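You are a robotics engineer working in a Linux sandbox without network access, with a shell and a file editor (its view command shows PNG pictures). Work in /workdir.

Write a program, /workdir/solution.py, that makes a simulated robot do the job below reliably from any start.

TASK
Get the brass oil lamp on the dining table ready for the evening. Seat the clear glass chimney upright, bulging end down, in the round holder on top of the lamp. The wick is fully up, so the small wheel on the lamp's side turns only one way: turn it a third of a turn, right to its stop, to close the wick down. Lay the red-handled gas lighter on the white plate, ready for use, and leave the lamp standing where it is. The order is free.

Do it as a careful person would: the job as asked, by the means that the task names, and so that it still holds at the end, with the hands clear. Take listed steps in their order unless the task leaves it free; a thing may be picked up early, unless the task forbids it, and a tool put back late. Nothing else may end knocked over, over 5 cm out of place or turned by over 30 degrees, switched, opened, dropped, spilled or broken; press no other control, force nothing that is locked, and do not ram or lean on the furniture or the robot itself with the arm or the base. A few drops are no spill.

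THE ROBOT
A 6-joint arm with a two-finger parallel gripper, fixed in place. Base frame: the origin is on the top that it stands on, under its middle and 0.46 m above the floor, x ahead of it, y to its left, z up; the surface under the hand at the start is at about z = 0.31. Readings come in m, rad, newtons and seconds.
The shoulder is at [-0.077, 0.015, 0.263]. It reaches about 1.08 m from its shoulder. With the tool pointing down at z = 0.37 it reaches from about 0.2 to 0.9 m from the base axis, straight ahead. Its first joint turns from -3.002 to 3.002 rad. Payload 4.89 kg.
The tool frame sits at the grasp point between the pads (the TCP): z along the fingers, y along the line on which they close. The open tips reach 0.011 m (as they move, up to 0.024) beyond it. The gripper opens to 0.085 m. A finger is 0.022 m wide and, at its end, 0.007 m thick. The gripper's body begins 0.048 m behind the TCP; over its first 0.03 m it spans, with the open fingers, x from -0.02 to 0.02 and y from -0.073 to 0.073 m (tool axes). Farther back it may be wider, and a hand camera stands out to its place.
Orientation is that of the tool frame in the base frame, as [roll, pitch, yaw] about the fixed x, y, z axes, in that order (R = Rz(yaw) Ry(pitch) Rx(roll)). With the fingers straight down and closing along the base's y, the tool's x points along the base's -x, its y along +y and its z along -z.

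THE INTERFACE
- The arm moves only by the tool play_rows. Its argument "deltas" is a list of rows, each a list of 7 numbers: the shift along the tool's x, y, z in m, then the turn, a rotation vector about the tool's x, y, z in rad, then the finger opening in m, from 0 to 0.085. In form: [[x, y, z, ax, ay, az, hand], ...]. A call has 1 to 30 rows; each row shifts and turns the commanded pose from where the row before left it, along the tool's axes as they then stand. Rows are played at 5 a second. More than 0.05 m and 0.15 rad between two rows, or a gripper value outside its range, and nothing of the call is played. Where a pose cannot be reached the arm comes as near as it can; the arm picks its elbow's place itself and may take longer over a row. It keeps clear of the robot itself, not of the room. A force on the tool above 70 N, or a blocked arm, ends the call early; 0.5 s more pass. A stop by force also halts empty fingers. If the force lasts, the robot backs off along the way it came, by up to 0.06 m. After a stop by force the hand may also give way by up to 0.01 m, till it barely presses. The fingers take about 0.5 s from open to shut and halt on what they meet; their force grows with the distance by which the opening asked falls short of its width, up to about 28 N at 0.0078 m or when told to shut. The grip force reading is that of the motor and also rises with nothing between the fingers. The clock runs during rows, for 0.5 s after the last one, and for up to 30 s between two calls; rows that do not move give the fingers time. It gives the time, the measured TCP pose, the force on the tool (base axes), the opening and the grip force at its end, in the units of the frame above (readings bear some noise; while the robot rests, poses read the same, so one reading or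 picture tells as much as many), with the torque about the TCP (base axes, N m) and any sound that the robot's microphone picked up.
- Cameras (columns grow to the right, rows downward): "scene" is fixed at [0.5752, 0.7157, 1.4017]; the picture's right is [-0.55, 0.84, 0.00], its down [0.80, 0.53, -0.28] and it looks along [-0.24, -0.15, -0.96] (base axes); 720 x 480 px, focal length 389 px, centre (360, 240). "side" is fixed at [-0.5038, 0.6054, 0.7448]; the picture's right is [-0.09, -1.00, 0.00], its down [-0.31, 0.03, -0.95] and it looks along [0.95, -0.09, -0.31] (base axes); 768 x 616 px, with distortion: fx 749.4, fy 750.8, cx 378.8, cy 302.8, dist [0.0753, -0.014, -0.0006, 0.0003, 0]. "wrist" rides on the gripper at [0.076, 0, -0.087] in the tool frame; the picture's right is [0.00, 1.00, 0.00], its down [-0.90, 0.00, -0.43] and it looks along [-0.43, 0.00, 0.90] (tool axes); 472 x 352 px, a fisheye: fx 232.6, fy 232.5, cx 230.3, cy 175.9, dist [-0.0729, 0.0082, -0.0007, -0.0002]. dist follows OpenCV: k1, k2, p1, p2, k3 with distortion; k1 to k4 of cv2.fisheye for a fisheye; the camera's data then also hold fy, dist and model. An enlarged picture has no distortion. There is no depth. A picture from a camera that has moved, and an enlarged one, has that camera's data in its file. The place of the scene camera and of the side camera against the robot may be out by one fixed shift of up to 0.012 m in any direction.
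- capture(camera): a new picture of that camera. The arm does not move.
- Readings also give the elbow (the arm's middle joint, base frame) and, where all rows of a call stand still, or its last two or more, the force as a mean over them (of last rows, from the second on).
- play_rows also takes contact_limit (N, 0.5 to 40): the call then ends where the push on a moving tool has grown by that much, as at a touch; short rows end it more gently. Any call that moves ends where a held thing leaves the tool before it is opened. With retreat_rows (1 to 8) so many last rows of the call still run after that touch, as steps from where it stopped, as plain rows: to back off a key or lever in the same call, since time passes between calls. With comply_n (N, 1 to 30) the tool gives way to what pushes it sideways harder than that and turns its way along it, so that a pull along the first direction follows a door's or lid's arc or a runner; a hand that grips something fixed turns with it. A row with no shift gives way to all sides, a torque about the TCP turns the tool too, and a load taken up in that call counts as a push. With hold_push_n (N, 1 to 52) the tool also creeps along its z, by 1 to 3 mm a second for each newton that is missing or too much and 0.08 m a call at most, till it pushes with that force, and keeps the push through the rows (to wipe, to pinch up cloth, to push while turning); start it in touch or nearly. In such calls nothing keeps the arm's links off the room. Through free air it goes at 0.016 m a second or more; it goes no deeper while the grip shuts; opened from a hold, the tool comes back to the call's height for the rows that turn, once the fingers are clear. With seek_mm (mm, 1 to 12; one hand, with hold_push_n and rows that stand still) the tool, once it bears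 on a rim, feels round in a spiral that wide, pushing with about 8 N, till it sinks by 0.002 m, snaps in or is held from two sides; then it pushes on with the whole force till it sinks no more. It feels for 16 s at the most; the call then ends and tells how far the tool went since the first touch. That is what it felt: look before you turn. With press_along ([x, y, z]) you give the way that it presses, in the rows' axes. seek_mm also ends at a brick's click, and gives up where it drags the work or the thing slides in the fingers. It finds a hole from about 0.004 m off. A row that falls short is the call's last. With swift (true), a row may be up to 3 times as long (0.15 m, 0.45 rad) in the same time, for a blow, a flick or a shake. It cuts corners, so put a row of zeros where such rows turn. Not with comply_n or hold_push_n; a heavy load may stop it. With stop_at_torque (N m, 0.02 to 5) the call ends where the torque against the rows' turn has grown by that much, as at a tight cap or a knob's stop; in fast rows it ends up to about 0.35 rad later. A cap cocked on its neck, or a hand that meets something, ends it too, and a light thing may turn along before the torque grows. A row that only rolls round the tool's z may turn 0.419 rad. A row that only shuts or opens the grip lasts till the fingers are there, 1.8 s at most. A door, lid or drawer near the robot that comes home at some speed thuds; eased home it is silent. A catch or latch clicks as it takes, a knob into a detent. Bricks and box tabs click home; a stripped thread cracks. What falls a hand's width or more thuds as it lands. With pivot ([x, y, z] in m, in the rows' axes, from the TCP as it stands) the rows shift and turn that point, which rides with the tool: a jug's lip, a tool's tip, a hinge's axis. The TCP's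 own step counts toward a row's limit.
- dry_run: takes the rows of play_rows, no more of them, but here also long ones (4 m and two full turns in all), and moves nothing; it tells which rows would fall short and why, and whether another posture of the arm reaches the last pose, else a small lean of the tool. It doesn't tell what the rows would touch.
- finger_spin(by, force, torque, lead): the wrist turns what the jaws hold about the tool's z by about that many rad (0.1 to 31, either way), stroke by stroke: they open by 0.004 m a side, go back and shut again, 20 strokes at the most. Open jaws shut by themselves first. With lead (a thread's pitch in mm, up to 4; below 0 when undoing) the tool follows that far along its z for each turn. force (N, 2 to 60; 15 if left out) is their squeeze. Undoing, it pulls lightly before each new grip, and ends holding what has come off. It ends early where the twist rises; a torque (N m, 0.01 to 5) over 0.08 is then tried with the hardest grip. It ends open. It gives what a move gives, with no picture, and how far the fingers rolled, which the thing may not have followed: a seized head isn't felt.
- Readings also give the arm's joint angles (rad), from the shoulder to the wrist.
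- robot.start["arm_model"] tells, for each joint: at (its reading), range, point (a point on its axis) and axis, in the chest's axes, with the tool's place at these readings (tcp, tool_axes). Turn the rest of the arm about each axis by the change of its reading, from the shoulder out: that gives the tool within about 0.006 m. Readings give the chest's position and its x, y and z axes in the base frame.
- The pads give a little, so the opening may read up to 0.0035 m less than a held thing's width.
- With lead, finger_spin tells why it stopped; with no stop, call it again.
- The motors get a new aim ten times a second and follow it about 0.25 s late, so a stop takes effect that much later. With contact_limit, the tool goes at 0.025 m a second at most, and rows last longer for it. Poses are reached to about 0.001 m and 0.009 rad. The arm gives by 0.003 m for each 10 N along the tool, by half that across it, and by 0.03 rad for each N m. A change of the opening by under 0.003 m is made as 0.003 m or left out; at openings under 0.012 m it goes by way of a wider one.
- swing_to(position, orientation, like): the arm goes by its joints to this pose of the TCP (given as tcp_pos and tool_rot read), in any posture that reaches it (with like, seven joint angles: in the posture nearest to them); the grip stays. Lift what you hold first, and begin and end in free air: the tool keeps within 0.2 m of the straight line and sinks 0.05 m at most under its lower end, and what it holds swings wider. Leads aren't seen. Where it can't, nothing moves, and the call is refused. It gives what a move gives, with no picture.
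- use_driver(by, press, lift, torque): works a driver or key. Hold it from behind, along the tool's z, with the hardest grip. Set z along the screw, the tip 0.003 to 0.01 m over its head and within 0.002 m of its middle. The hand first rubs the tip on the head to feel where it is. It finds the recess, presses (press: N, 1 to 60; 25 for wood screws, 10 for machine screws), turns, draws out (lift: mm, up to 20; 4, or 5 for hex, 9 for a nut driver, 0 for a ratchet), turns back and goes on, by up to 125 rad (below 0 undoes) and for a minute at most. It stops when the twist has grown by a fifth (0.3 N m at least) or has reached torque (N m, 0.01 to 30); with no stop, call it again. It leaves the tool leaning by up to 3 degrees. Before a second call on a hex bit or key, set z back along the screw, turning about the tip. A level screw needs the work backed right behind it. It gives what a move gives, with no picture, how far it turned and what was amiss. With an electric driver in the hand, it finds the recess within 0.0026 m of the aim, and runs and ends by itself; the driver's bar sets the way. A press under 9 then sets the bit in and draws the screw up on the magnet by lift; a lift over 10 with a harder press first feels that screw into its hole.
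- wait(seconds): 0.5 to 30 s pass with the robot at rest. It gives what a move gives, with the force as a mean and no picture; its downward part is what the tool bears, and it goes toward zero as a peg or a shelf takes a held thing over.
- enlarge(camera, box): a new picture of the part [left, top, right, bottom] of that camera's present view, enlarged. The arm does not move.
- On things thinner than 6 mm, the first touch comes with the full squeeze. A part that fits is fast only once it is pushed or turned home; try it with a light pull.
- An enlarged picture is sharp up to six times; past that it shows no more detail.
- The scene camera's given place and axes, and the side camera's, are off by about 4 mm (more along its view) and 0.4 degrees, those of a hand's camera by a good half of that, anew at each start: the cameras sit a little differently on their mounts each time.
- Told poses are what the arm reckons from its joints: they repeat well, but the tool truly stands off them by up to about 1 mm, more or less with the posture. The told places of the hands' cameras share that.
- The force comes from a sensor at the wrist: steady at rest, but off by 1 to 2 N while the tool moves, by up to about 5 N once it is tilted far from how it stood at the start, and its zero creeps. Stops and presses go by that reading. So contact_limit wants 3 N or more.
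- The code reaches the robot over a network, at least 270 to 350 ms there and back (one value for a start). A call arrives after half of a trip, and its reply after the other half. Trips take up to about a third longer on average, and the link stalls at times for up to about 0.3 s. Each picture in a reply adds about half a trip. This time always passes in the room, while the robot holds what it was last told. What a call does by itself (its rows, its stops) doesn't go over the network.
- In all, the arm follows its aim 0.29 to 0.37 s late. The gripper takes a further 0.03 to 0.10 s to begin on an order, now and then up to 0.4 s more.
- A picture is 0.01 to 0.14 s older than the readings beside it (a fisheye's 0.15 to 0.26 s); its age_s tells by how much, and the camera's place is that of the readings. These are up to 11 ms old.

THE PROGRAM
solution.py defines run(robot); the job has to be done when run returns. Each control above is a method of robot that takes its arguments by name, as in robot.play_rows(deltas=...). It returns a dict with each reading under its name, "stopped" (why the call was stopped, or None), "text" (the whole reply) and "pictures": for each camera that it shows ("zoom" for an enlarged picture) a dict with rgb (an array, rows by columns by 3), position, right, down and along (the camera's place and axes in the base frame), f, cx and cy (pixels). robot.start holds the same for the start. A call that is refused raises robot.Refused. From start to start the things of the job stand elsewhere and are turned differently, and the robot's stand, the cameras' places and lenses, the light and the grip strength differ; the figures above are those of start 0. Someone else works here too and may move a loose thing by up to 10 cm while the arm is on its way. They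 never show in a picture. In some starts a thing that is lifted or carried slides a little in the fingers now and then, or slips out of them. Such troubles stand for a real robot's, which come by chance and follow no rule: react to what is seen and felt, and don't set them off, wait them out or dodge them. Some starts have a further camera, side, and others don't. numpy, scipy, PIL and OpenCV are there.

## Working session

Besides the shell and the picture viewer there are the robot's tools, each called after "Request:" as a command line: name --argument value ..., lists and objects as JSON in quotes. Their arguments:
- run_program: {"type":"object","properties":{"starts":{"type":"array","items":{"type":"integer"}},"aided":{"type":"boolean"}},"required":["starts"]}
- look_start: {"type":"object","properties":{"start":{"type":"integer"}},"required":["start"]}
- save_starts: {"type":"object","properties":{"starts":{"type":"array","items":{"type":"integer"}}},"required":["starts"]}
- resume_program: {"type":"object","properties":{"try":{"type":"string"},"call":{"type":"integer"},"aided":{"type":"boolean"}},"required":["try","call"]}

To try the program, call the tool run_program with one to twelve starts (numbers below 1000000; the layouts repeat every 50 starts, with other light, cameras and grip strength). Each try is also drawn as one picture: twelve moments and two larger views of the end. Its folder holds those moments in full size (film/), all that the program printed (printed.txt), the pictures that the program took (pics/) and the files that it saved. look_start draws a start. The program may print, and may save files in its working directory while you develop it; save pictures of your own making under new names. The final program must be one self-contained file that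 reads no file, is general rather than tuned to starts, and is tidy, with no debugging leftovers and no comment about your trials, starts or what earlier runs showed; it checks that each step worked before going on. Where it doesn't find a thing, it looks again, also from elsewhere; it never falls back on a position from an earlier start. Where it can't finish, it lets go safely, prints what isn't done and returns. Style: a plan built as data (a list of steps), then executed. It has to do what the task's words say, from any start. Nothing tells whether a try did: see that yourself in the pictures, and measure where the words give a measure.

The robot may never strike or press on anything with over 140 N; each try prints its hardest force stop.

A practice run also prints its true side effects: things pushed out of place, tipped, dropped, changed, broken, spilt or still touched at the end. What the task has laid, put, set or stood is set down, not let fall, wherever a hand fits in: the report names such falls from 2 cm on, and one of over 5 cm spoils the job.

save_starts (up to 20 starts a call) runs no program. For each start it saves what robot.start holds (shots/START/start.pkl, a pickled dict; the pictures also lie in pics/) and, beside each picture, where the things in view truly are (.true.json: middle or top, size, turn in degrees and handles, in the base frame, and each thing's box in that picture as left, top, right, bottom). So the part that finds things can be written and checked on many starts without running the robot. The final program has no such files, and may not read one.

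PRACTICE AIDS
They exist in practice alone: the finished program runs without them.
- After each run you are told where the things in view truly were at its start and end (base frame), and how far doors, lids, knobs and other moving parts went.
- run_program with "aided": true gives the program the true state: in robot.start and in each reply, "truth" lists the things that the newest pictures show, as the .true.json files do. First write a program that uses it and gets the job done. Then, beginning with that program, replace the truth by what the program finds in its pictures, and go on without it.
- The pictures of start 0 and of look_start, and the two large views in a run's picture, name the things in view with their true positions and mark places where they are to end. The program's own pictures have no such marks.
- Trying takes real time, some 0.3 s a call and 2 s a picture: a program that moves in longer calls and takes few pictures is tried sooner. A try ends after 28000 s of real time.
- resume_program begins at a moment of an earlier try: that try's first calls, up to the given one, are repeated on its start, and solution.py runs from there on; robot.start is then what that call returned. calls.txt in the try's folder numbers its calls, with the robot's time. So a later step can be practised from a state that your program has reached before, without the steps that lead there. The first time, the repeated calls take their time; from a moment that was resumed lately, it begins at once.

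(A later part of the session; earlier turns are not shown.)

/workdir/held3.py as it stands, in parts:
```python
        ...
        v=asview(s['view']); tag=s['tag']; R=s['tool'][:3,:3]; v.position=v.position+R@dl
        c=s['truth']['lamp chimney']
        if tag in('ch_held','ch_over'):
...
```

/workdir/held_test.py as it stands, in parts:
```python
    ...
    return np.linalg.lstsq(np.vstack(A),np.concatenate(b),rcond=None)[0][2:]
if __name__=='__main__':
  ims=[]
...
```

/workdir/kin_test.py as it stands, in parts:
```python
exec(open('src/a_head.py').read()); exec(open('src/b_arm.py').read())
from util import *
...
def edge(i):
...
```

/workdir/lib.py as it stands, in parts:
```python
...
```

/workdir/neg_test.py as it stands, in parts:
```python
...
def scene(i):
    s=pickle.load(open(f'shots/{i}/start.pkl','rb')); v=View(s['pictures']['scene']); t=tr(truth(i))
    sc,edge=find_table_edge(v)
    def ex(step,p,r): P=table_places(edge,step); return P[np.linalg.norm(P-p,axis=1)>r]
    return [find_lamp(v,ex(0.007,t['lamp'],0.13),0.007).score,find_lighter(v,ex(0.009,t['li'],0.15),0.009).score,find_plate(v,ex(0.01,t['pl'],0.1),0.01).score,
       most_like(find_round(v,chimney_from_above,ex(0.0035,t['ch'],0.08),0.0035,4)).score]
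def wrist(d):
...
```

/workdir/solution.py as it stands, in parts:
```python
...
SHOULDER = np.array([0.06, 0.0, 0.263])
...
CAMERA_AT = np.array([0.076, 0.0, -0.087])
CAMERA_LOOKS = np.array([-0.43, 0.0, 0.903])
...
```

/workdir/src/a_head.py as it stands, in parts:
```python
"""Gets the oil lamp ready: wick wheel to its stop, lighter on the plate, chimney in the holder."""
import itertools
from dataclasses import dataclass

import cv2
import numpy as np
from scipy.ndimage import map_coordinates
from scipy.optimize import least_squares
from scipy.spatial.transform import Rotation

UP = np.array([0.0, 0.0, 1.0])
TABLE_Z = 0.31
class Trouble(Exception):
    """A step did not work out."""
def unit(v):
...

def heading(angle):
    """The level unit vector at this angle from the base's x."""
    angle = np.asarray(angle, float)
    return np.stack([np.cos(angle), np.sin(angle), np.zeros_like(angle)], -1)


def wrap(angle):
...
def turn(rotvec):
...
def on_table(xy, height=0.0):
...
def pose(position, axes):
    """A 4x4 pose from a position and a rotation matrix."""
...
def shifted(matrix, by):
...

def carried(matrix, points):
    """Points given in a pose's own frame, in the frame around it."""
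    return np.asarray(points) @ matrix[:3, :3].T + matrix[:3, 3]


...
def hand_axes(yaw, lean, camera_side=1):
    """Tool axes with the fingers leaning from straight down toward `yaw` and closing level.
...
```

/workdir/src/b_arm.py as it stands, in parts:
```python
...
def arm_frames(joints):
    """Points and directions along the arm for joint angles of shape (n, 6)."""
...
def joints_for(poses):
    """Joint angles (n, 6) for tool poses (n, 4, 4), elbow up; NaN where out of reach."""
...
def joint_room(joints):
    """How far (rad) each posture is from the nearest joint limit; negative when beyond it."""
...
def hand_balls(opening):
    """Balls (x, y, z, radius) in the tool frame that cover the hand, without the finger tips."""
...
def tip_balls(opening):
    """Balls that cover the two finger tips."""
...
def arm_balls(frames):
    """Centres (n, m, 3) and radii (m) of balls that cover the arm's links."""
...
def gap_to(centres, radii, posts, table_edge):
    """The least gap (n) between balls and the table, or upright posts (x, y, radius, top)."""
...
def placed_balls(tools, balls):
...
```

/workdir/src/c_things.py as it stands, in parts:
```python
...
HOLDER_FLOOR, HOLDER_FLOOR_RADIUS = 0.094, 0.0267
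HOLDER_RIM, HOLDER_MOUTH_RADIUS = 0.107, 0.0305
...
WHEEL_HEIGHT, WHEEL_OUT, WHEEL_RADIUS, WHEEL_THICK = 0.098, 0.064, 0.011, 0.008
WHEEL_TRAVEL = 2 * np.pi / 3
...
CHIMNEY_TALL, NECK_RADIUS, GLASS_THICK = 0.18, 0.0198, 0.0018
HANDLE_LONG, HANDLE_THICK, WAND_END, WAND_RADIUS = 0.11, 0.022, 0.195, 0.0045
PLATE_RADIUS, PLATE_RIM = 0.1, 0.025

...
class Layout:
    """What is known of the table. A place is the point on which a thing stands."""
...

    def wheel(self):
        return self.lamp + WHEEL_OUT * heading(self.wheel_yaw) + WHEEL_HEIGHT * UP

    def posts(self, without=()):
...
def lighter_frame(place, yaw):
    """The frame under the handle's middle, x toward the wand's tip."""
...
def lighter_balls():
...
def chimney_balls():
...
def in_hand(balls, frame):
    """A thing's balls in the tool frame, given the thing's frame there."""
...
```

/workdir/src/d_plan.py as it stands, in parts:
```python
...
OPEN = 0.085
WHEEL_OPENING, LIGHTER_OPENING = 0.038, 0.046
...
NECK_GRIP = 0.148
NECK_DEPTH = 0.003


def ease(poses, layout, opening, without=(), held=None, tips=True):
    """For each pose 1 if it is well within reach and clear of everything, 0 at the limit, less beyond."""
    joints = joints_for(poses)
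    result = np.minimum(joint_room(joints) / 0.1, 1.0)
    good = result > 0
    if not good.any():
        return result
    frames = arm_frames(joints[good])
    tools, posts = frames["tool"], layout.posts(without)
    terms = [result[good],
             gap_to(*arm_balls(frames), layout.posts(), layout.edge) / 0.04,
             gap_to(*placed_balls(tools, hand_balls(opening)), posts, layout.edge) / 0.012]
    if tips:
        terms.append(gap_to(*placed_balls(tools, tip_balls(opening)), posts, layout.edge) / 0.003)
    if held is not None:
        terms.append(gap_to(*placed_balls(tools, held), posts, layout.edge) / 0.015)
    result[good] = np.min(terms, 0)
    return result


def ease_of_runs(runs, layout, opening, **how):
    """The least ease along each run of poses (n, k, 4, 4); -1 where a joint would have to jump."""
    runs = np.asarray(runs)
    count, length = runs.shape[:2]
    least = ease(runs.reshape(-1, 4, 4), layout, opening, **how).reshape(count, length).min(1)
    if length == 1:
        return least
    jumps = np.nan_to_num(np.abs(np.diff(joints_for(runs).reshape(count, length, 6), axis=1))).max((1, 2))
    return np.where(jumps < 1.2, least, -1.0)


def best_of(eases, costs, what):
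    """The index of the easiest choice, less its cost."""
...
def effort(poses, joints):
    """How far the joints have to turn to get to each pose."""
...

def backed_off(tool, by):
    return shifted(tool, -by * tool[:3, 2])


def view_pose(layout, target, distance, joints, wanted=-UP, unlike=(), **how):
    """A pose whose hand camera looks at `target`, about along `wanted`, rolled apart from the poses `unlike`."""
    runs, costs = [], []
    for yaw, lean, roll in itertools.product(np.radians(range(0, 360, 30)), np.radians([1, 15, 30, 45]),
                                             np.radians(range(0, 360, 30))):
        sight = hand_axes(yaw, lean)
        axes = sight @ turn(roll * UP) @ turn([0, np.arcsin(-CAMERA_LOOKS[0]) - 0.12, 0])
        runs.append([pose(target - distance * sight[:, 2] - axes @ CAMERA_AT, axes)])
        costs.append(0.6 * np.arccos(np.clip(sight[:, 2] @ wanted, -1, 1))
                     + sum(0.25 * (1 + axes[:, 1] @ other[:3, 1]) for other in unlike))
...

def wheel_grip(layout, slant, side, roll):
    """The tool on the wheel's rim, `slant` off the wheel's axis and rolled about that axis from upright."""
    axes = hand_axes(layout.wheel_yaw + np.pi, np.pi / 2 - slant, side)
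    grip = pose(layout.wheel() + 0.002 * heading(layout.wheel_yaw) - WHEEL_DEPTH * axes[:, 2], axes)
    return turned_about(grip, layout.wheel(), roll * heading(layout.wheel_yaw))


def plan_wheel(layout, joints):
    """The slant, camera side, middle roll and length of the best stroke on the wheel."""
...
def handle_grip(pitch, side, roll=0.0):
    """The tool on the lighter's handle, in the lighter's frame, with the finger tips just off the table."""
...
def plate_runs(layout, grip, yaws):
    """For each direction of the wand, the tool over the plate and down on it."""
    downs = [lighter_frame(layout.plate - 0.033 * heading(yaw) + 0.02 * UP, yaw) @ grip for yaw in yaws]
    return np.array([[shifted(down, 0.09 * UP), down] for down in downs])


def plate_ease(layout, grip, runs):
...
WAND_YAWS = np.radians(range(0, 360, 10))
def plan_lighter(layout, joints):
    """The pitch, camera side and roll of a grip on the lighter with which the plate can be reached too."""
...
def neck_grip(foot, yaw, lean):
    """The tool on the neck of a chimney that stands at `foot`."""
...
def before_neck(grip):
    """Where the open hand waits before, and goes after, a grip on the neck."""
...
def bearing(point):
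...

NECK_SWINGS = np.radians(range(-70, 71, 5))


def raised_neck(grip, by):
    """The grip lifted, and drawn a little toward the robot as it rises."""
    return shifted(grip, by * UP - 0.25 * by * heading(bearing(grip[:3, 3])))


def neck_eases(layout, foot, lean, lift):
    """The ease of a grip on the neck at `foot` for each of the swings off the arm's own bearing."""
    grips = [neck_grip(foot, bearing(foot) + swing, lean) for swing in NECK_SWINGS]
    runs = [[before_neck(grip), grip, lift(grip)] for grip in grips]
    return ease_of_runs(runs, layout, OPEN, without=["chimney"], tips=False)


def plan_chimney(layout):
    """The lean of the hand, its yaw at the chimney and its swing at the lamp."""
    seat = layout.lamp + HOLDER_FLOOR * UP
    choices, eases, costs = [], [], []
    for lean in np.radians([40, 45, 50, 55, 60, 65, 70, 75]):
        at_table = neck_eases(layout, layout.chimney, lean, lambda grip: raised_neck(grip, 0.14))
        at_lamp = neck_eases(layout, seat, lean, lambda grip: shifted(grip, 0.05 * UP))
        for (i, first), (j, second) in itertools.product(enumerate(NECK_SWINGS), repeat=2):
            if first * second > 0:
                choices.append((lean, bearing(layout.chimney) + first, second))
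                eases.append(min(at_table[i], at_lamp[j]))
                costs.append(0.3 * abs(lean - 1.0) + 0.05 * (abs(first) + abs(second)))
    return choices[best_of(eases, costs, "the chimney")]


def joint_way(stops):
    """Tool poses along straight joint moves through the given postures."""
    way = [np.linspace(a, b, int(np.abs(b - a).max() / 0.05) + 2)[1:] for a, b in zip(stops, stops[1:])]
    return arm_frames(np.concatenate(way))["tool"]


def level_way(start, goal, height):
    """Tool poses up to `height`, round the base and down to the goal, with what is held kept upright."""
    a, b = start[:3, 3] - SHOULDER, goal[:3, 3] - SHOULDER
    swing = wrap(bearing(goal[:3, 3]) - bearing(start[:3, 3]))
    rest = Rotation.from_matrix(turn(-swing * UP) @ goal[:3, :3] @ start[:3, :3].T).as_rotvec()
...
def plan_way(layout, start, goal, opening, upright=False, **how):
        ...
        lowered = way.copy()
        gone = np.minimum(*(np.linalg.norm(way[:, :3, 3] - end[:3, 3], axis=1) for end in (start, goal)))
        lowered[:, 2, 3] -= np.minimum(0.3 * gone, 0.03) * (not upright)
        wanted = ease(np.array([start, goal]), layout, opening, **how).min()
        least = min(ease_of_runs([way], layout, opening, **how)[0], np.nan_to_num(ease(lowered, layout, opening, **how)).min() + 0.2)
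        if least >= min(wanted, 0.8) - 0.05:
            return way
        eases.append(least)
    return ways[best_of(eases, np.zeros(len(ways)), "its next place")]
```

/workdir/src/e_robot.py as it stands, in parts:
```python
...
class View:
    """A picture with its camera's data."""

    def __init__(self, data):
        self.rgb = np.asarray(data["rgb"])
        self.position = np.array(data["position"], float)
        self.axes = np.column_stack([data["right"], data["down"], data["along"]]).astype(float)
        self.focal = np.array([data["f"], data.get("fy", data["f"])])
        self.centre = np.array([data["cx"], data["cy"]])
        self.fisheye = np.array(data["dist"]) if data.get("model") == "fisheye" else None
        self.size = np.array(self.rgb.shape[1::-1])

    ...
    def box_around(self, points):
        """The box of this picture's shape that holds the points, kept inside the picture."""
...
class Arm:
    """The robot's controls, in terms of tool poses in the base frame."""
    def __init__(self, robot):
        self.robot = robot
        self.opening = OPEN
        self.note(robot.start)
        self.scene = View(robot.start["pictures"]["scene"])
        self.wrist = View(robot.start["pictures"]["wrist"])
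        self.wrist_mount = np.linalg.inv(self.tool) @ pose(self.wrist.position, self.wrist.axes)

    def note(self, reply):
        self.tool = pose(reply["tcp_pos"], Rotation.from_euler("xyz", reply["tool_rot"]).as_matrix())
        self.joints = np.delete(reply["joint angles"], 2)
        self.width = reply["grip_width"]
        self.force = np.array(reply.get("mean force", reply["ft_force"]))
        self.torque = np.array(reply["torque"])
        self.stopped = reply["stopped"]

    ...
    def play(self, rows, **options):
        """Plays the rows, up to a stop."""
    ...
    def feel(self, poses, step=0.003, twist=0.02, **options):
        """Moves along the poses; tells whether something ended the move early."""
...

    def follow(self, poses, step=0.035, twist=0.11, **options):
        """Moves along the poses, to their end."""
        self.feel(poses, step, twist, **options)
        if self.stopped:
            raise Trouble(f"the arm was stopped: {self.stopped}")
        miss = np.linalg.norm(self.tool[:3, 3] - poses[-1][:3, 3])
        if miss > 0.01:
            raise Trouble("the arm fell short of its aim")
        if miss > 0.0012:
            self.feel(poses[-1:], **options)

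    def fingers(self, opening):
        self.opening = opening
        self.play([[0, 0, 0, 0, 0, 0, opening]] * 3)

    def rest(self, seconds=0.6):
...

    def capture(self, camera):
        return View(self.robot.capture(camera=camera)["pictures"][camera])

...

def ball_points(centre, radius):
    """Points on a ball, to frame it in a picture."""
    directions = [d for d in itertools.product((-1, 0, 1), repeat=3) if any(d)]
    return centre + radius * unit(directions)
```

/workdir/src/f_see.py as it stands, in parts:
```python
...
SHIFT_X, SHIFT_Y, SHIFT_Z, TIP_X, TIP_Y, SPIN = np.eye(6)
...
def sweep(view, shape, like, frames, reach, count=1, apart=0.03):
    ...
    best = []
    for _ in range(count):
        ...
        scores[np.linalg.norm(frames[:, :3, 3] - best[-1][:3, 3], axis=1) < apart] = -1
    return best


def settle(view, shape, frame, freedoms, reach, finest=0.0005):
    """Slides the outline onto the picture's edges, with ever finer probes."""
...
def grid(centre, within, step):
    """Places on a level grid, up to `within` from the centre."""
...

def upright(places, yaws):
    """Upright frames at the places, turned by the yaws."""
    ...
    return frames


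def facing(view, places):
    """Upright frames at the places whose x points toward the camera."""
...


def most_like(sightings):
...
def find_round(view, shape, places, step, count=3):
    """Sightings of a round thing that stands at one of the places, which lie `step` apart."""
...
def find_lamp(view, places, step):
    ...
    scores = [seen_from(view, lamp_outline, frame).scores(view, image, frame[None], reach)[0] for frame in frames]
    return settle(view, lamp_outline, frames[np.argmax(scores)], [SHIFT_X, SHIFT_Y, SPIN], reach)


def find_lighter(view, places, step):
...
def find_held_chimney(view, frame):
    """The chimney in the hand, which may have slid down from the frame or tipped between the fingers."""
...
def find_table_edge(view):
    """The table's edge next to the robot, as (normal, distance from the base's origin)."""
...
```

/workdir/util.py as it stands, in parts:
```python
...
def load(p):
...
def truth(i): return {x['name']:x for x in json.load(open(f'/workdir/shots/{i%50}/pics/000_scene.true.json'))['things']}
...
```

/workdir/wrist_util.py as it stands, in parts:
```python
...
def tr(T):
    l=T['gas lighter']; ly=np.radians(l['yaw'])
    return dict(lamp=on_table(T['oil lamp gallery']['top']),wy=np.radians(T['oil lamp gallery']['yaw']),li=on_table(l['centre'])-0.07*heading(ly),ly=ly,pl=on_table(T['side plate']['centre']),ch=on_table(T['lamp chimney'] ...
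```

```bash
cd /workdir && python3 - <<'EOF'
# ---- head
p='src/a_head.py'; s=open(p).read()
s=s.replace("from scipy.ndimage import map_coordinates\nfrom scipy.optimize import least_squares\n","")
s=s.replace('''def heading(angle):''','''def distance(a, b):
    return np.linalg.norm(np.subtract(a, b), axis=-1)


def heading(angle):''')
s=s.replace('''def carried(matrix''','''def backed_off(tool, by):
    return shifted(tool, -by * tool[:3, 2])


def upright(places, yaws):
    """Upright frames (n, 4, 4) at the places, turned by the yaws."""
    places, yaws = np.broadcast_arrays(places, np.asarray(yaws, float)[..., None])
    frames = np.tile(np.eye(4), (places.size // 3, 1, 1))
    frames[:, :3, :3], frames[:, :3, 3] = turn(yaws.reshape(-1, 3) * UP), places.reshape(-1, 3)
    return frames


def carried(matrix''')
open(p,'w').write(s)

# ---- things
p='src/c_things.py'; s=open(p).read()
s=s.replace("PLATE_RADIUS, PLATE_RIM = 0.1, 0.025","PLATE_RADIUS, PLATE_RIM, PLATE_FLOOR = 0.1, 0.025, 0.012")
s=s.replace('''    def wheel(self):
        return self.lamp + WHEEL_OUT * heading(self.wheel_yaw) + WHEEL_HEIGHT * UP
''','''    def place(self, name):
        return getattr(self, name)

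    def put(self, name, frame):
        """Notes that a thing stands at, or below, this frame."""
        setattr(self, name, self.grounded(name, frame[:3, 3]))
        yaw = np.arctan2(frame[1, 0], frame[0, 0])
        if name == "lamp":
            self.wheel_yaw = yaw
        elif name == "lighter":
            self.lighter_yaw = yaw

    def grounded(self, name, places):
        """The places at the height of what would bear the thing there: table, plate or holder."""
        places = np.array(places, float)
        places[..., 2] = TABLE_Z
        if name == "lighter" and self.plate is not None:
            places[..., 2] += PLATE_FLOOR * (distance(places, self.plate) < PLATE_RADIUS)
        if name == "chimney" and self.lamp is not None:
            places[..., 2] += HOLDER_FLOOR * (distance(places, self.lamp) < HOLDER_MOUTH_RADIUS)
        return places

    def wheel(self):
        return self.lamp + WHEEL_OUT * heading(self.wheel_yaw) + WHEEL_HEIGHT * UP

    def seat(self):
        return self.lamp + HOLDER_FLOOR * UP
''')
open(p,'w').write(s)

# ---- plan
p='src/d_plan.py'; s=open(p).read()
s=s.replace("NECK_DEPTH = 0.003\n","NECK_DEPTH = 0.003\nOVER_SEAT, OVER_PLATE = 0.055, 0.09\n")
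i=s.index('def ease('); j=s.index('def ease_of_runs')
s=s[:i]+'''def ease(poses, layout, opening, without=(), held=None, tips=True, spare=0.0):
    """For each pose 1 if it is well within reach and clear of everything, 0 at the limit, less beyond.

    `spare` is further clearance that is wished for; the lack of it costs half of the ease at most."""
    joints = joints_for(poses)
    result = np.minimum(joint_room(joints) / 0.1, 1.0)
    good = result > 0
    if not good.any():
        return result
    frames = arm_frames(joints[good])
    tools, posts, spare = frames["tool"], layout.posts(without), np.broadcast_to(spare, good.shape)[good]
    gaps = [(gap_to(*arm_balls(frames), layout.posts(), layout.edge), 0.04)]
    for balls, needed in ((hand_balls(opening), 0.012), (tip_balls(opening) if tips else None, 0.003), (held, 0.015)):
        if balls is not None:
            gaps.append((gap_to(*placed_balls(tools, balls), posts, layout.edge), needed))
    for gap, needed in gaps:
        result[good] = np.min([result[good], gap / needed, 0.5 + 0.5 * gap / (needed + spare)], 0)
    return result


'''+s[j:]
i=s.index('def backed_off'); j=s.index('def wheel_grip')
s=s[:i]+'''def view_pose(layout, target, away, joints, wanted=-UP, unlike=()):
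    """A pose whose hand camera looks at `target`, about along `wanted`, rolled apart from the poses `unlike`."""
    poses, costs = [], []
    for yaw, lean, roll in itertools.product(np.radians(range(0, 360, 30)), np.radians([1, 15, 30, 45]),
                                             np.radians(range(0, 360, 30))):
        sight = hand_axes(yaw, lean)
        axes = sight @ turn(roll * UP) @ turn([0, np.arcsin(-CAMERA_LOOKS[0]) - 0.12, 0])
        poses.append(pose(target - away * sight[:, 2] - axes @ CAMERA_AT, axes))
        costs.append(0.6 * np.arccos(np.clip(sight[:, 2] @ wanted, -1, 1))
                     + sum(0.25 * (1 + axes[:, 1] @ other[:3, 1]) for other in unlike))
    poses = np.array(poses)
    eases = ease(poses, layout, OPEN, spare=0.03)
    return poses[best_of(eases, costs + 0.04 * effort(poses, joints), "look from close by")]


def resting_pose(joints):
    """A pose high up and near the base, with the fingers down."""
    return arm_frames([np.clip(joints[0], -1.4, 1.4), -0.08, 1.05, 0.97, np.pi / 2, joints[5]])["tool"][0]


'''+s[j:]
s=s.replace("[[shifted(down, 0.09 * UP), down] for","[[shifted(down, OVER_PLATE * UP), down] for")
i=s.index('NECK_SWINGS ='); 
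s=s[:i]+'''NECK_SWINGS = np.radians(range(-70, 71, 5))


def neck_lift(grip, foot):
    """The poses that lift the chimney over the lamp's top; off the table they lead a little toward the robot."""
    if foot[2] > TABLE_Z + HOLDER_FLOOR / 2:
        return [shifted(grip, OVER_SEAT * UP)]
    rise = HOLDER_FLOOR + OVER_SEAT
    return [shifted(grip, 0.01 * UP), shifted(grip, rise * (UP - 0.28 * heading(bearing(foot))))]


def neck_eases(layout, foot, lean):
    """The ease of a grip on the neck at `foot` for each of the swings off the arm's own bearing."""
    grips = [neck_grip(foot, bearing(foot) + swing, lean) for swing in NECK_SWINGS]
    runs = [[before_neck(grip), grip, *neck_lift(grip, foot)] for grip in grips]
    return ease_of_runs(runs, layout, OPEN, without=["chimney"], tips=False)


def plan_chimney(layout):
    """The lean and yaw of a grip on the chimney with which the lamp can be reached too."""
    choices, eases, costs = [], [], []
    for lean in np.radians([40, 45, 50, 55, 60, 65, 70, 75]):
        at_table, at_lamp = neck_eases(layout, layout.chimney, lean), neck_eases(layout, layout.seat(), lean)
        for (i, first), (j, second) in itertools.product(enumerate(NECK_SWINGS), repeat=2):
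            if first * second > 0:
                choices.append((lean, bearing(layout.chimney) + first))
                eases.append(min(at_table[i], at_lamp[j]))
                costs.append(0.3 * abs(lean - 1.0) + 0.05 * (abs(first) + abs(second)))
    return choices[best_of(eases, costs, "the chimney")]


def plan_seat(layout, hold, joints):
    """The tool pose that has the chimney, whose frame in the tool frame is `hold`, upright in the holder."""
    downs = upright(layout.seat(), bearing(layout.seat()) + NECK_SWINGS) @ np.linalg.inv(hold)
    runs = np.array([[shifted(down, OVER_SEAT * UP), down, before_neck(down)] for down in downs])
    eases = ease_of_runs(runs, layout, OPEN, without=["chimney"], tips=False)
    return downs[best_of(eases, 0.1 * effort(runs[:, 0], joints), "the holder")]


def joint_way(stops):
    """Tool poses along straight joint moves through the given postures."""
    way = [np.linspace(a, b, int(np.abs(b - a).max() / 0.04) + 2)[1:] for a, b in zip(stops, stops[1:])]
    return arm_frames(np.concatenate(way))["tool"]


def joint_ways(start, goal):
    """Ways by the joints, first the direct one, then ever higher ones."""
    def lifted(tool, by):
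        joints, higher = joints_for(np.array([tool, shifted(tool, by * UP)]))
        return higher if np.abs(higher - joints).max() < 0.8 else joints - 1.5 * by * np.array([0, 1, 0, 1, 0, 0])

    if np.isnan(joints_for(np.array([start, goal]))).any():
        raise Trouble("a pose is out of reach")
    for up, down in sorted(itertools.product((0, 0.05, 0.1, 0.17, 0.25), repeat=2), key=sum):
        yield joint_way([lifted(start, 0), lifted(start, up), lifted(goal, down), lifted(goal, 0)])


def level_ways(start, goal):
    """Ever higher ways up, round the base and down to the goal that keep what is held upright."""
    first, last = (distance(end[:2, 3], SHOULDER[:2]) for end in (start, goal))
    swing = wrap(bearing(goal[:3, 3]) - bearing(start[:3, 3]))
    rest = Rotation.from_matrix(turn(-swing * UP) @ goal[:3, :3] @ start[:3, :3].T).as_rotvec()
    for level in max(start[2, 3], goal[2, 3]) + np.array([0, 0.03, 0.06, 0.1]):
        way = [shifted(start, t * (level - start[2, 3]) * UP) for t in np.linspace(0.2, 1, 5)]
        for t in np.linspace(0, 1, 25)[1:]:
            at = SHOULDER + (first + t * (last - first)) * heading(bearing(start[:3, 3]) + t * swing)
            way.append(pose([at[0], at[1], level], turn(t * swing * UP) @ turn(t * rest) @ start[:3, :3]))
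        yield np.array(way + [shifted(goal, t * (level - goal[2, 3]) * UP) for t in np.linspace(0.8, 0, 5)])


def plan_way(layout, start, goal, opening, level=False, **how):
    """A clear way from one tool pose to another; close to its ends it may be as tight as they are."""
    ends = np.array([start, goal])
    lacking = 1 - ease(ends, layout, opening, **how)
    ways, eases = [], []
    for way in (level_ways if level else joint_ways)(start, goal):
        gone = distance(way[:, None, :3, 3], ends[:, :3, 3])
        spare = np.minimum(0.3 * gone.min(1), 0.0 if level else 0.03)
        excused = (lacking * np.clip(1.5 - gone / 0.06, 0, 1)).max(1)
        jumps = np.abs(np.diff(joints_for(way), axis=0)).max() > 1.2
        ways.append(way)
        eases.append(-1.0 if jumps else (ease(way, layout, opening, spare=spare, **how) + excused).min())
        if eases[-1] >= 0.8:
            break
    return ways[best_of(eases, 0.01 * np.arange(len(ways)), "its next place")]


'''
open(p,'w').write(s)

# ---- robot
p='src/e_robot.py'; s=open(p).read()
s=s.replace('''        self.opening = OPEN
        self.note(robot.start)
        self.scene = View(robot.start["pictures"]["scene"])
        self.wrist = View(robot.start["pictures"]["wrist"])
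        self.wrist_mount = np.linalg.inv(self.tool) @ pose(self.wrist.position, self.wrist.axes)
''','''        self.opening = self.last_open = OPEN
        self.note(robot.start)
        self.cameras = {name: View(robot.start["pictures"][name]) for name in ("scene", "wrist")}
        self.wrist_mount = np.linalg.inv(self.tool) @ pose(self.cameras["wrist"].position, self.cameras["wrist"].axes)
        self.scene_error = np.zeros(3)
        self.wrist_error = np.zeros(3)
''')
s=s.replace('''        self.opening = opening
        self.play([[0, 0, 0, 0, 0, 0, opening]] * 3)
''','''        self.last_open = opening or self.last_open
        if opening != self.opening:
            self.opening = opening
            self.play([[0, 0, 0, 0, 0, 0, opening]] * 3)
''')
i=s.index('    def capture('); j=s.index('def ball_points')
s=s[:i]+'''    def error(self, camera):
        """How far a camera stands from its told place."""
        return self.scene_error if camera == "scene" else self.tool[:3, :3] @ self.wrist_error

    def capture(self, camera):
        return View(self.robot.capture(camera=camera)["pictures"][camera], self.error(camera))

    def enlarge(self, camera, points):
        """An enlarged picture of the points."""
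        view = self.cameras[camera]
        if camera == "wrist":
            placed = self.tool @ self.wrist_mount
            view.position, view.axes = placed[:3, 3], placed[:3, :3]
        box = view.box_around(points - self.error(camera))
        return View(self.robot.enlarge(camera=camera, box=box)["pictures"]["zoom"], self.error(camera))


'''+s[j:]
s=s.replace('''    def __init__(self, data):
        self.rgb = np.asarray(data["rgb"])
        self.position = np.array(data["position"], float)''','''    def __init__(self, data, error=0.0):
        self.rgb = np.asarray(data["rgb"])
        self.position = np.array(data["position"], float) + error''')
open(p,'w').write(s)

# ---- see
p='src/f_see.py'; s=open(p).read()
i=s.index('def upright('); j=s.index('def facing(')
s=s[:i]+s[j:]
s=s.replace("frames[np.argmax(scores)], [SHIFT_X, SHIFT_Y, SPIN], reach)","frames[np.argmax(scores)], [SHIFT_X, SHIFT_Y, SHIFT_Z, SPIN], reach)")
open(p,'w').write(s)
EOF
cat > src/g_job.py <<'EOF'
# ---------------------------------------------------------------- keeping track of the things

@dataclass(frozen=True)
class Kind:
    """How a thing is looked for."""
    middle: float           # height of its middle
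    away: float             # distance of a look from above
    step: float             # spacing of the places that are tried
    sure: float             # least score of a sighting
    closer: object = None   # finder for an enlarged picture


KINDS = {
    "lamp": Kind(0.1, 0.21, 0.006, 0.3, find_lamp),
    "plate": Kind(0.02, 0.31, 0.008, 0.27),
    "lighter": Kind(0.011, 0.31, 0.008, 0.27),
    "chimney": Kind(0.1, 0.28, 0.0035, 0.3, find_chimney),
}
NEARBY = 0.13


def rough_sightings(camera, view, name, places):
    step = KINDS[name].step
    if name == "lighter":
        return [find_lighter(view, places, step)]
    chimney = chimney_from_above if camera == "scene" else chimney_outline
    return find_round(view, {"lamp": lamp_round, "plate": plate_outline, "chimney": chimney}[name], places, step, 4)


@dataclass
class Load:
    """A thing in the hand."""
    name: str
    hold: np.ndarray    # its frame in the tool frame
    home: np.ndarray    # the tool pose at which it was taken

    def balls(self):
        return in_hand(chimney_balls() if self.name == "chimney" else lighter_balls(), self.hold)


class Worker:
    """The arm with what it knows of the table: it looks, moves, takes and lets go."""

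    def __init__(self, robot):
        self.arm = Arm(robot)
        self.layout = Layout()
        self.load = None
        self.doubted = {}

    def go(self, goal, without=()):
        """Moves to a tool pose along a clear way."""
        how = dict(without=without)
        if self.load:
            how.update(held=self.load.balls(), level=self.load.name == "chimney")
        opening = max(self.arm.opening, self.arm.width)
        self.arm.follow(plan_way(self.layout, self.arm.tool, goal, opening, **how))

    def go_look(self, target, away, **how):
        """Points the hand camera at a target, with the fingers out of its way."""
        self.go(view_pose(self.layout, target, away, self.arm.joints, **how))
        self.arm.fingers(OPEN)

    def spot(self, camera, view, name, patches):
        """A sure sighting of a thing among the patches of places, or None."""
        kind, layout = KINDS[name], self.layout
        found = [s for places in patches for s in rough_sightings(camera, view, name, layout.grounded(name, places))]
        for sighting in sorted(found, key=lambda s: -s.score)[:3]:
            if kind.closer and sighting.score > 0.6 * kind.sure:
                close = self.arm.enlarge(camera, ball_points(sighting.place + kind.middle * UP, 0.09))
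                sighting = kind.closer(close, layout.grounded(name, grid(sighting.place, 0.018, 0.002)), 0.002)
            if sighting.score >= kind.sure:
                return sighting
        return None

    def look(self, name, camera="wrist"):
        """Looks for a thing at and around the place where it was."""
        places = grid(self.layout.place(name), NEARBY, KINDS[name].step)
        return self.spot(camera, self.arm.capture(camera), name, [places])

    def look_all_over(self, name, view):
        return self.spot("scene", view, name, [table_places(self.layout.edge, KINDS[name].step)])

    def search(self, name):
        """Looks for a thing all over the table, with the arm in one place after another."""
        normal = self.layout.edge[0]
        sighting = self.look_all_over(name, self.arm.capture("scene"))
        for swing in (0.55, -0.55, 0.0):
            if sighting:
                break
            below = on_table(SHOULDER + 0.68 * heading(np.arctan2(normal[1], normal[0]) + swing))
            self.go_look(below, 0.42)
            patches = [grid(centre, 0.11, KINDS[name].step) for centre in grid(below, 0.35, 0.15)]
            sighting = (self.look_all_over(name, self.arm.capture("scene"))
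                        or self.spot("wrist", self.arm.capture("wrist"), name, patches))
        if not sighting:
            raise Trouble(f"the {name} is nowhere to be seen")
        self.layout.put(name, sighting.frame)
        return sighting

    def locate(self, name, unlike=()):
        """Measures with the hand camera, from above, where a thing is now."""
        kind = KINDS[name]
        for _ in range(3):
            expected = self.layout.place(name)
            self.go_look(expected + kind.middle * UP, kind.away, unlike=unlike)
            sighting = self.look(name)
            if not sighting:
                unlike = [*unlike, self.arm.tool]
                self.search(name)
                continue
            self.layout.put(name, sighting.frame)
            if distance(sighting.place, expected) < 0.04:
                return sighting
        raise Trouble(f"the {name} can't be made out from above")

    def confirm(self, name, seen_there):
        """Gives up the attempt if a thing isn't seen at its place, unless a look from above cleared that doubt."""
        place, doubted = self.layout.place(name), self.doubted.get(name)
        if not seen_there and (doubted is None or distance(doubted, place) > 0.005):
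            self.doubted[name] = place
            raise Trouble(f"the {name} isn't seen where it was")

    def reach(self, poses, what, short=0.0):
        """Brings the open fingers round a thing, stopping at a touch; they may stop `short` of the last pose."""
        arm = self.arm
        if arm.feel(poses, step=0.005, contact_limit=5):
            if distance(arm.tool[:3, 3], poses[-1][:3, 3]) > short:
                raise Trouble(f"the fingers met something on the way to the {what}")
            arm.follow([backed_off(arm.tool, 0.002)])
        else:
            arm.follow(poses[-1:], only_if_off=True)

    def grip(self, width, what):
        self.arm.fingers(0.0)
        if abs(self.arm.width - width) > 0.005:
            raise Trouble(f"the fingers did not close on the {what}")

    def take(self, name, frame, width):
        """Shuts the fingers on the thing at this frame."""
        self.grip(width, name)
        self.load = Load(name, np.linalg.inv(self.arm.tool) @ frame, self.arm.tool)
        setattr(self.layout, name, None)

    def lower(self, down, above, beyond):
        """Lowers what is held, feeling from `above` over the pose `down` on; gives the height of the touch over it."""
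        arm = self.arm
        arm.follow([shifted(down, above * UP)], step=0.012)
        touched = arm.feel([shifted(down, -beyond * UP)], step=0.002, contact_limit=3.5)
        if arm.width < 0.01:
            raise Trouble(f"the {self.load.name} slipped out of the fingers")
        return arm.tool[2, 3] - down[2, 3] if touched else None

    def release(self):
        """Opens the fingers as wide as they were and draws them back."""
        arm = self.arm
        if self.load:
            self.layout.put(self.load.name, arm.tool @ self.load.hold)
            self.load = None
        arm.fingers(arm.last_open)
        outs = np.array([backed_off(arm.tool, 0.06), backed_off(arm.tool, 0.04), shifted(arm.tool, 0.05 * UP)])
        for out in outs[ease(outs, self.layout, arm.opening, tips=False) > 0][:1]:
            arm.feel([out], step=0.015)

    def let_go(self):
        """After a trouble: sets what is still held back where it was, and frees the hand."""
        arm = self.arm
        arm.rest(1.0)
        if self.load and arm.width > 0.01:
            with suppress(Trouble):
                self.go(shifted(self.load.home, OVER_SEAT * UP))
            fall = arm.tool[2, 3] - self.load.home[2, 3] + 0.015
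            arm.feel([shifted(arm.tool, -fall * UP)], contact_limit=3.5)
        if self.layout.edge is not None:
            self.release()


# ---------------------------------------------------------------- the job's actions and checks

PROBE = 0.2
PAST_STOP = 0.22
STOP_TORQUE = 0.09


class Job(Worker):

    def __init__(self, robot):
        super().__init__(robot)
        self.lamp_in_scene = None
        self.closing = 1
        self.wound = 0.0
        self.handle_grip = None

    def survey(self):
        """Finds the table's edge and the things in the scene picture, and searches for those it doesn't show."""
        view = self.arm.capture("scene")
        self.layout.edge = find_table_edge(view)
        sightings = {name: self.look_all_over(name, view) for name in KINDS}
        for name, sighting in sightings.items():
            if sighting:
                self.layout.put(name, sighting.frame)
        self.lamp_in_scene = sightings["lamp"] and sightings["lamp"].place
        for name, sighting in sightings.items():
            if not sighting:
                self.search(name)

    def calibrate(self):
        """Learns how the cameras sit from two looks at the lamp, with the hand turned differently."""
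        arm, layout = self.arm, self.layout
        tools, rows, values = [], [0.1 * np.eye(5)[2:]], [np.zeros(3)]
        for _ in range(2):
            values.append(self.locate("lamp", unlike=tools).place - TABLE_Z * UP)
            rows.append(np.hstack([np.eye(3)[:, :2], -arm.tool[:3, :3]]))
            tools.append(arm.tool)
        solved, residual = np.linalg.lstsq(np.vstack(rows), np.concatenate(values), rcond=None)[:2]
        if np.sqrt(residual.sum()) > 0.004:
            raise Trouble("two looks at the lamp disagree")
        arm.wrist_error = arm.wrist_error + solved[2:]
        layout.lamp = on_table(solved[:2])
        if self.lamp_in_scene is not None and distance(layout.lamp[:2], self.lamp_in_scene[:2]) < 0.03:
            arm.scene_error = layout.lamp - self.lamp_in_scene
            for name in ("plate", "lighter", "chimney"):
                setattr(layout, name, layout.grounded(name, layout.place(name) + arm.scene_error))

    def wheel_torque(self):
        """The mean torque on the hand about the wheel's axis, in the closing sense."""
        arm, readings = self.arm, []
        for _ in range(4):
            arm.rest(0.5)
            readings.append(arm.torque + np.cross(arm.tool[:3, 3] - self.layout.wheel(), arm.force))
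        return self.closing * np.mean(readings, 0) @ heading(self.layout.wheel_yaw)

    def wind_wheel(self):
        """Turns the wheel stroke by stroke, a little more than its travel, and feels that it is at its stop."""
        arm = self.arm
        slant, side, middle, longest = plan_wheel(self.layout, arm.joints)

        def arc(first, last):
            return [wheel_grip(self.layout, slant, side, middle + roll) for roll in np.linspace(first, last, 7)]

        def stroke(at, length, feel):
            """Turns the wheel by `length`; gives the hand's roll after it, and whether the wheel held back."""
            end = self.closing * length / 2
            arm.follow(arc(at, -end))
            self.grip(2 * WHEEL_RADIUS, "wheel")
            arm.follow(arc(-end, end), twist=0.06)
            gripped = feel and self.wheel_torque()
            arm.fingers(WHEEL_OPENING)
            return end, feel and self.wheel_torque() - gripped > STOP_TORQUE

        arm.fingers(WHEEL_OPENING)
        self.go(backed_off(arc(0, 0)[0], 0.05), without=["wheel"])
        self.reach(arc(0, 0)[:1], "wheel")
        roll, held_back = 0.0, False
        if not self.wound:
            roll, held_back = stroke(roll, PROBE, True)
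            if held_back:
                roll, held_back = stroke(roll, PROBE, True)
            if held_back:
                self.closing = -self.closing
                raise Trouble("the wheel doesn't turn this way")
            self.wound = PROBE
        while not held_back:
            left = max(WHEEL_TRAVEL + PAST_STOP - self.wound, PROBE)
            strokes = np.ceil(left / longest)
            roll, held_back = stroke(roll, left / strokes, strokes == 1)
            self.wound += left / strokes
            if not held_back and self.wound > 1.4 * WHEEL_TRAVEL:
                raise Trouble("the wheel's stop isn't felt")
        arm.follow(arc(roll, 0))
        self.release()

    def take_lighter(self):
        arm, layout = self.arm, self.layout
        pitch, side, roll = plan_lighter(layout, arm.joints)
        frame = lighter_frame(layout.lighter, layout.lighter_yaw)
        grip = frame @ handle_grip(pitch, side, roll)
        arm.fingers(LIGHTER_OPENING)
        self.go(backed_off(grip, 0.07))
        sighting = self.look("lighter")
        off = sighting and np.linalg.inv(frame) @ sighting.frame
        self.confirm("lighter", sighting and abs(off[0, 3]) < 0.022 and abs(off[1, 3]) < 0.006 and off[0, 0] > 0.994)
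        self.reach([grip], "lighter", short=0.012)
        self.take("lighter", frame, HANDLE_THICK)
        self.load.hold = np.linalg.inv(handle_grip(pitch, side))
        arm.follow([shifted(grip, 0.04 * UP)], step=0.015)

    def lay_lighter(self):
        arm, layout = self.arm, self.layout
        grip = np.linalg.inv(self.load.hold)
        for _ in range(3):
            runs = plate_runs(layout, grip, WAND_YAWS)
            over, down = runs[best_of(plate_ease(layout, grip, runs), 0.1 * effort(runs[:, 0], arm.joints), "the plate")]
            self.go(over)
            sighting = self.look("plate") or self.look("plate", "scene")
            self.confirm("plate", sighting)
            if not sighting or distance(sighting.place, layout.plate) < 0.008:
                break
            layout.put("plate", sighting.frame)
        else:
            raise Trouble("the plate doesn't stay in its place")
        height = self.lower(down, 0.035, 0.02)
        if height is not None and height > 0.008:
            arm.feel([down], step=0.002, contact_limit=6)
        if height is None or arm.tool[2, 3] - down[2, 3] > 0.015:
            arm.follow([over])
            raise Trouble("the lighter doesn't come to rest on the plate")
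        self.release()

    def check_lighter(self):
        self.locate("plate")
        sighting = self.look("lighter") or self.locate("lighter")
        self.layout.put("lighter", sighting.frame)
        if distance(carried(sighting.frame, [0.033, 0, 0])[:2], self.layout.plate[:2]) > 0.03:
            raise Trouble("the lighter doesn't lie in the middle of the plate")

    def take_chimney(self):
        arm, layout = self.arm, self.layout
        arm.fingers(OPEN)
        for _ in range(4):
            expected = layout.chimney
            lean, yaw = plan_chimney(layout)
            self.go(before_neck(neck_grip(expected, yaw, lean)))
            sighting = self.look("chimney")
            layout.put("chimney", (sighting or self.search("chimney")).frame)
            if sighting and distance(layout.chimney, expected) < 0.012:
                break
        else:
            raise Trouble("the chimney can't be made out from close by")
        foot = layout.chimney
        grip = neck_grip(foot, yaw, lean)
        self.reach([backed_off(grip, 0.045), grip], "chimney")
        self.take("chimney", upright(foot, yaw)[0], 2 * NECK_RADIUS)
        arm.follow(neck_lift(grip, foot), step=0.02)

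    def measure_hold(self):
        """Sees how the chimney sits in the fingers now."""
        frame = self.arm.tool @ self.load.hold
        points = np.vstack([ball_points(CHIMNEY_TALL * UP, 0.027), ball_points(0.04 * UP, 0.055)])
        sighting = find_held_chimney(self.arm.enlarge("wrist", carried(frame, points)), frame)
        if sighting.score < 0.35:
            raise Trouble("the chimney can't be made out in the hand")
        self.load.hold = np.linalg.inv(self.arm.tool) @ sighting.frame

    def confirm_lamp_below(self):
        """Looks through the held chimney that the lamp is still where it was measured."""
        lamp = self.layout.lamp
        view = self.arm.enlarge("wrist", ball_points(lamp + 0.1 * UP, 0.06))
        sighting = most_like(find_round(view, lamp_round, grid(lamp, 0.02, 0.002), 0.002))
        self.confirm("lamp", sighting.score > 0.15 and distance(sighting.place, lamp) < 0.004)

    def seat_chimney(self):
        arm, layout = self.arm, self.layout
        for _ in range(7):
            self.measure_hold()
            down = plan_seat(layout, self.load.hold, arm.joints)
            over = shifted(down, OVER_SEAT * UP)
            if distance(arm.tool[:3, 3], over[:3, 3]) > 0.005:
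                self.go(over)
                continue
            self.confirm_lamp_below()
            arm.follow([over], only_if_off=True)
            height = self.lower(down, 0.035, 0.007)
            if height is not None and height < 0.005:
                self.release()
                return
            arm.follow([shifted(arm.tool, (over[2, 3] - arm.tool[2, 3]) * UP)], step=0.012)
        raise Trouble("the chimney doesn't go down into the holder")

    def check_chimney(self):
        seat = self.layout.seat()
        self.go_look(seat + 0.09 * UP, 0.27, wanted=unit(0.55 * heading(bearing(seat)) - UP))
        view = self.arm.enlarge("wrist", ball_points(seat + 0.095 * UP, 0.1))
        frame = facing(view, seat)[0]
        sighting = settle(view, chimney_outline, frame, [SHIFT_X, SHIFT_Y, SHIFT_Z, TIP_X, TIP_Y], 0.003)
        if sighting.score < 0.3 or distance(sighting.place, seat) > 0.007 or sighting.frame[2, 2] < np.cos(0.07):
            raise Trouble("the chimney doesn't stand upright in the holder")

    def park(self):
        self.go(resting_pose(self.arm.joints))


# ---------------------------------------------------------------- the plan

@dataclass(frozen=True)
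class Step:
    aim: str
    actions: tuple          # (method of Job, its arguments ...), in order; each checks its own work
    check: object = None    # method of Job that looks at the result, after the step and again at the end
    basic: bool = False     # no later step can do without it


PLAN = [
    Step("find the things on the table", ((Job.survey,),), basic=True),
    Step("measure the lamp and the cameras", ((Job.calibrate,),), basic=True),
    Step("turn the wick wheel to its stop", ((Job.locate, "lamp"), (Job.wind_wheel,))),
    Step("lay the lighter on the plate",
         ((Job.locate, "plate"), (Job.locate, "lighter"), (Job.take_lighter,), (Job.lay_lighter,)), Job.check_lighter),
    Step("seat the chimney in the holder",
         ((Job.locate, "lamp"), (Job.take_chimney,), (Job.seat_chimney,)), Job.check_chimney),
]
ATTEMPTS, ROUNDS = 4, 2


def attempt(job, aim, actions):
    """Runs the actions and tells whether they worked; after a trouble the hand is left empty and free."""
    troubles = (Trouble, job.arm.robot.Refused)
    try:
        for action, *arguments in actions:
            action(job, *arguments)
        return True
    except troubles as trouble:
        print(f"Trouble in '{aim}': {trouble}")
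    with suppress(*troubles):
        job.let_go()
    return False


def execute(job, plan):
    """Works through the plan, then once more through what failed or no longer holds; gives the steps not done."""
    done = []
    for _ in range(ROUNDS):
        for step in plan:
            if step in done:
                continue
            actions = step.actions + (((step.check,),) if step.check else ())
            if any(attempt(job, step.aim, actions) for _ in range(ATTEMPTS)):
                done.append(step)
            elif step.basic:
                return [step for step in plan if step not in done]
        done = [step for step in reversed(done) if not step.check or attempt(job, step.aim, [(step.check,)])]
        if len(done) == len(plan):
            break
    return [step for step in plan if step not in done]


def run(robot):
    job = Job(robot)
    undone = execute(job, PLAN)
    if job.layout.edge is not None:
        attempt(job, "take the hand clear", [(Job.park,)])
    for step in undone:
        print(f"Not done: {step.aim}")
    if not undone:
        print("The lamp is ready.")
EOF
python3 - <<'EOF'
p='/workdir/src/a_head.py'; s=open(p).read()
s=s.replace("import itertools\n","import itertools\nfrom contextlib import suppress\n"); open(p,'w').write(s)
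p='/workdir/src/f_see.py'; s=open(p).read()
s=s.replace("""    return best


def table_places""","""    if best[0] < 0.04:
        raise Trouble("the table's edge can't be made out")
    return best[1]


def table_places""")
open(p,'w').write(s)
p='/workdir/src/e_robot.py'; s=open(p).read()
i=s.index('    def follow('); j=s.index('    def fingers(')
s=s[:i]+'''    def follow(self, poses, step=0.035, twist=0.11):
        """Moves along the poses, to their end."""
        goal = poses[-1]
        for way in (poses, [goal]):
            there = all(distance(p[:3, 3], self.tool[:3, 3]) < 0.0012 and np.trace(p.T[:3, :3] @ self.tool[:3, :3]) > 2.9997
                        for p in way)
            if not there and self.feel(way, step, twist):
                raise Trouble(f"the arm was stopped: {self.stopped}")
            if distance(self.tool[:3, 3], goal[:3, 3]) > 0.01:
                raise Trouble("the arm fell short of its aim")

'''+s[j:]
open(p,'w').write(s)
p='/workdir/src/g_job.py'; s=open(p).read()
s=s.replace(", only_if_off=True","").replace("        self.handle_grip = None\n","")
open(p,'w').write(s)
EOF
cat > plan_test.py <<'EOF'
from lib import *
def true_layout(i):
    t=truth(i); a={21:-45,28:-45,27:-45,44:0}.get(i%50,90); l=t['gas lighter']; ly=np.radians(l['yaw'])
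    return Layout((heading(np.radians(a))[:2],0.243),on_table(t['oil lamp gallery']['top']),np.radians(t['oil lamp gallery']['yaw']),on_table(t['lamp chimney']['centre']),on_table(l['centre'])-0.07*heading(ly),ly,on_table(t['side plate']['centre']))
import lib
def dry(i,L=None):
    """the whole job's poses and ways, without a robot"""
    L=L or true_layout(i); s=pickle.load(open(f'shots/{i}/start.pkl','rb'))
    st=dict(tool=pose(s['tcp_pos'],Rotation.from_euler('xyz',s['tool_rot']).as_matrix())); log=[]; old=lib.best_of
    def spy(e,c,w):
        k=old(e,c,w); log.append((round(float(e[k]),2),st['at'],w,k if w=='its next place' else '')); return k
    lib.best_of=spy
    q=lambda:joints_for(st['tool'])[0]
    def go(g,op=OPEN,**how): plan_way(L,st['tool'],g,op,**how); st['tool']=g
    def look(n,**how): st['at']='look '+n; k=KINDS[n]; go(view_pose(L,L.place(n)+k.middle*UP,k.away,q(),**how))
    try:
        look('lamp'); look('lamp',unlike=[st['tool']]); look('lamp')
        st['at']='wheel'; sl,sd,r,_=plan_wheel(L,q()); go(backed_off(wheel_grip(L,sl,sd,r),0.05),WHEEL_OPENING,without=['wheel'])
        look('plate'); look('lighter'); st['at']='lighter'
        p,sd,r=plan_lighter(L,q()); g=lighter_frame(L.lighter,L.lighter_yaw)@handle_grip(p,sd,r); go(backed_off(g,0.07),LIGHTER_OPENING)
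        st['tool']=shifted(g,0.04*UP); H=handle_grip(p,sd); L.lighter=None; runs=plate_runs(L,H,WAND_YAWS); st['at']='plate'
        over,down=runs[lib.best_of(plate_ease(L,H,runs),0.1*effort(runs[:,0],q()),'the plate')]; go(over,0.022,held=in_hand(lighter_balls(),np.linalg.inv(H)))
        L.put('lighter',down@np.linalg.inv(H)); st['tool']=backed_off(down,0.06); look('plate'); look('lamp'); st['at']='chimney'
        lean,yaw=plan_chimney(L); g=neck_grip(L.chimney,yaw,lean); go(before_neck(g)); C=np.linalg.inv(g)@upright(L.chimney,yaw)[0]
        st['tool']=neck_lift(g,L.chimney)[-1]; L.chimney=None; st['at']='seat'; down=plan_seat(L,C,q()); go(shifted(down,OVER_SEAT*UP),0.04,level=True,held=in_hand(chimney_balls(),C))
        L.chimney=L.seat(); st['tool']=backed_off(down,0.06); st['at']='check'
        go(view_pose(L,L.seat()+0.09*UP,0.27,q(),wanted=unit(0.55*heading(bearing(L.seat()))-UP))); look('plate'); st['at']='park'; go(resting_pose(q()))
    except Trouble as e: log.append((-9,st['at'],str(e)))
    lib.best_of=old
    return log
if __name__=='__main__':
    t0=time.time()
    for i in range(50):
        bad=[l for l in dry(i) if l[0]<0.6]
        if bad: print(i,bad)
    print((time.time()-t0)/50)
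EOF
python3 plan_test.py
```

```text
1 [(0.57, 'chimney', 'the chimney', '')]
11 [(0.44, 'chimney', 'the chimney', '')]
29 [(0.56, 'lighter', 'the lighter', '')]
35 [(0.15, 'plate', 'its next place', 15)]
1.0959802484512329
```

```bash
cd /workdir && ls src && cat > t35.py <<'EOF'
from plan_test import *
np.set_printoptions(precision=2)
L=true_layout(35); s=pickle.load(open('shots/35/start.pkl','rb')); q=np.delete(s['joint angles'],2)
print(L)
import lib
old=lib.plan_way
import plan_test
def pw(L,a,b,op,**how):
    if 'held' in how and not how.get('level'):
        print(joints_for(np.array([a,b])),a[:3,3],b[:3,3],ease(np.array([a,b]),L,op,**how))
        for k,w in enumerate(joint_ways(a,b)):
            if k in(0,15,24): print(k,ease(w,L,op,**how)[::3],joint_room(joints_for(w)).min())
    return old(L,a,b,op,**how)
plan_test.plan_way=pw
print(dry(35))
EOF
python3 t35.py; cat src/[a-g]_*.py > solution.py; python3 -m pyflakes solution.py 2>&1 | head; wc -l solution.py
```

```text
a_head.py
b_arm.py
c_things.py
d_plan.py
e_robot.py
f_see.py
g_job.py
Layout(edge=(array([0., 1.]), 0.243), lamp=array([0.53, 0.58, 0.31]), wheel_yaw=np.float64(-0.8726646259971648), chimney=array([0.49, 0.75, 0.31]), lighter=array([0.35, 0.82, 0.31]), lighter_yaw=np.float64(0.0), plate=array([0.31, 0.42, 0.31]))
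[[ 1.26  0.88  0.67  1.81  2.23 -1.96]
 [ 1.19 -0.02  1.74  1.75  2.27 -1.62]] [0.33 0.82 0.38] [0.26 0.44 0.45] [1. 1.]
0 [ 1.   -0.59 -1.28  1.    0.93 -0.22  1.    1.    1.    1.  ] 0.2513146668699019
15 [1.   0.93 0.81 0.68 0.54 0.29 1.   1.   1.   1.   1.   1.   1.   1.   1.   1.   1.  ] 0.015069065356656391
24 [ 1.   -0.06  1.    1.    1.    1.    1.    1.    1.    1.    1.    1.    1.    1.  ] 0.2513146668699019
[(1.0, 'look lamp', 'look from close by', ''), (0.94, 'look lamp', 'its next place', 0), (0.97, 'look lamp', 'look from close by', ''), (1.0, 'look lamp', 'its next place', 0), (1.0, 'look lamp', 'look from close by', ''), (1.0, 'look lamp', 'its next place', 0), (1.0, 'wheel', 'the wick wheel', ''), (1.0, 'wheel', 'its next place', 0), (1.0, 'look plate', 'look from close by', ''), (1.0, 'look plate', 'its next place', 0), (1.0, 'look lighter', 'look from close by', ''), (1.0, 'look lighter', 'its next place', 0), (1.0, 'lighter', 'the lighter', ''), (1.0, 'lighter', 'its next place', 0), (1.0, 'plate', 'the plate', ''), (0.15, 'plate', 'its next place', 15), (1.0, 'look plate', 'look from close by', ''), (1.0, 'look plate', 'its next place', 0), (1.0, 'look lamp', 'look from close by', ''), (1.0, 'look lamp', 'its next place', 0), (1.0, 'chimney', 'the chimney', ''), (1.0, 'chimney', 'its next place', 0), (1.0, 'seat', 'the holder', ''), (1.0, 'seat', 'its next place', 0), (1.0, 'check', 'look from close by', ''), (1.0, 'check', 'its next place', 0), (1.0, 'look plate', 'look from close by', ''), (1.0, 'look plate', 'its next place', 0), (1.0, 'park', 'its next place', 0)]
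python3.13: No module named pyflakes
1411 solution.py
```

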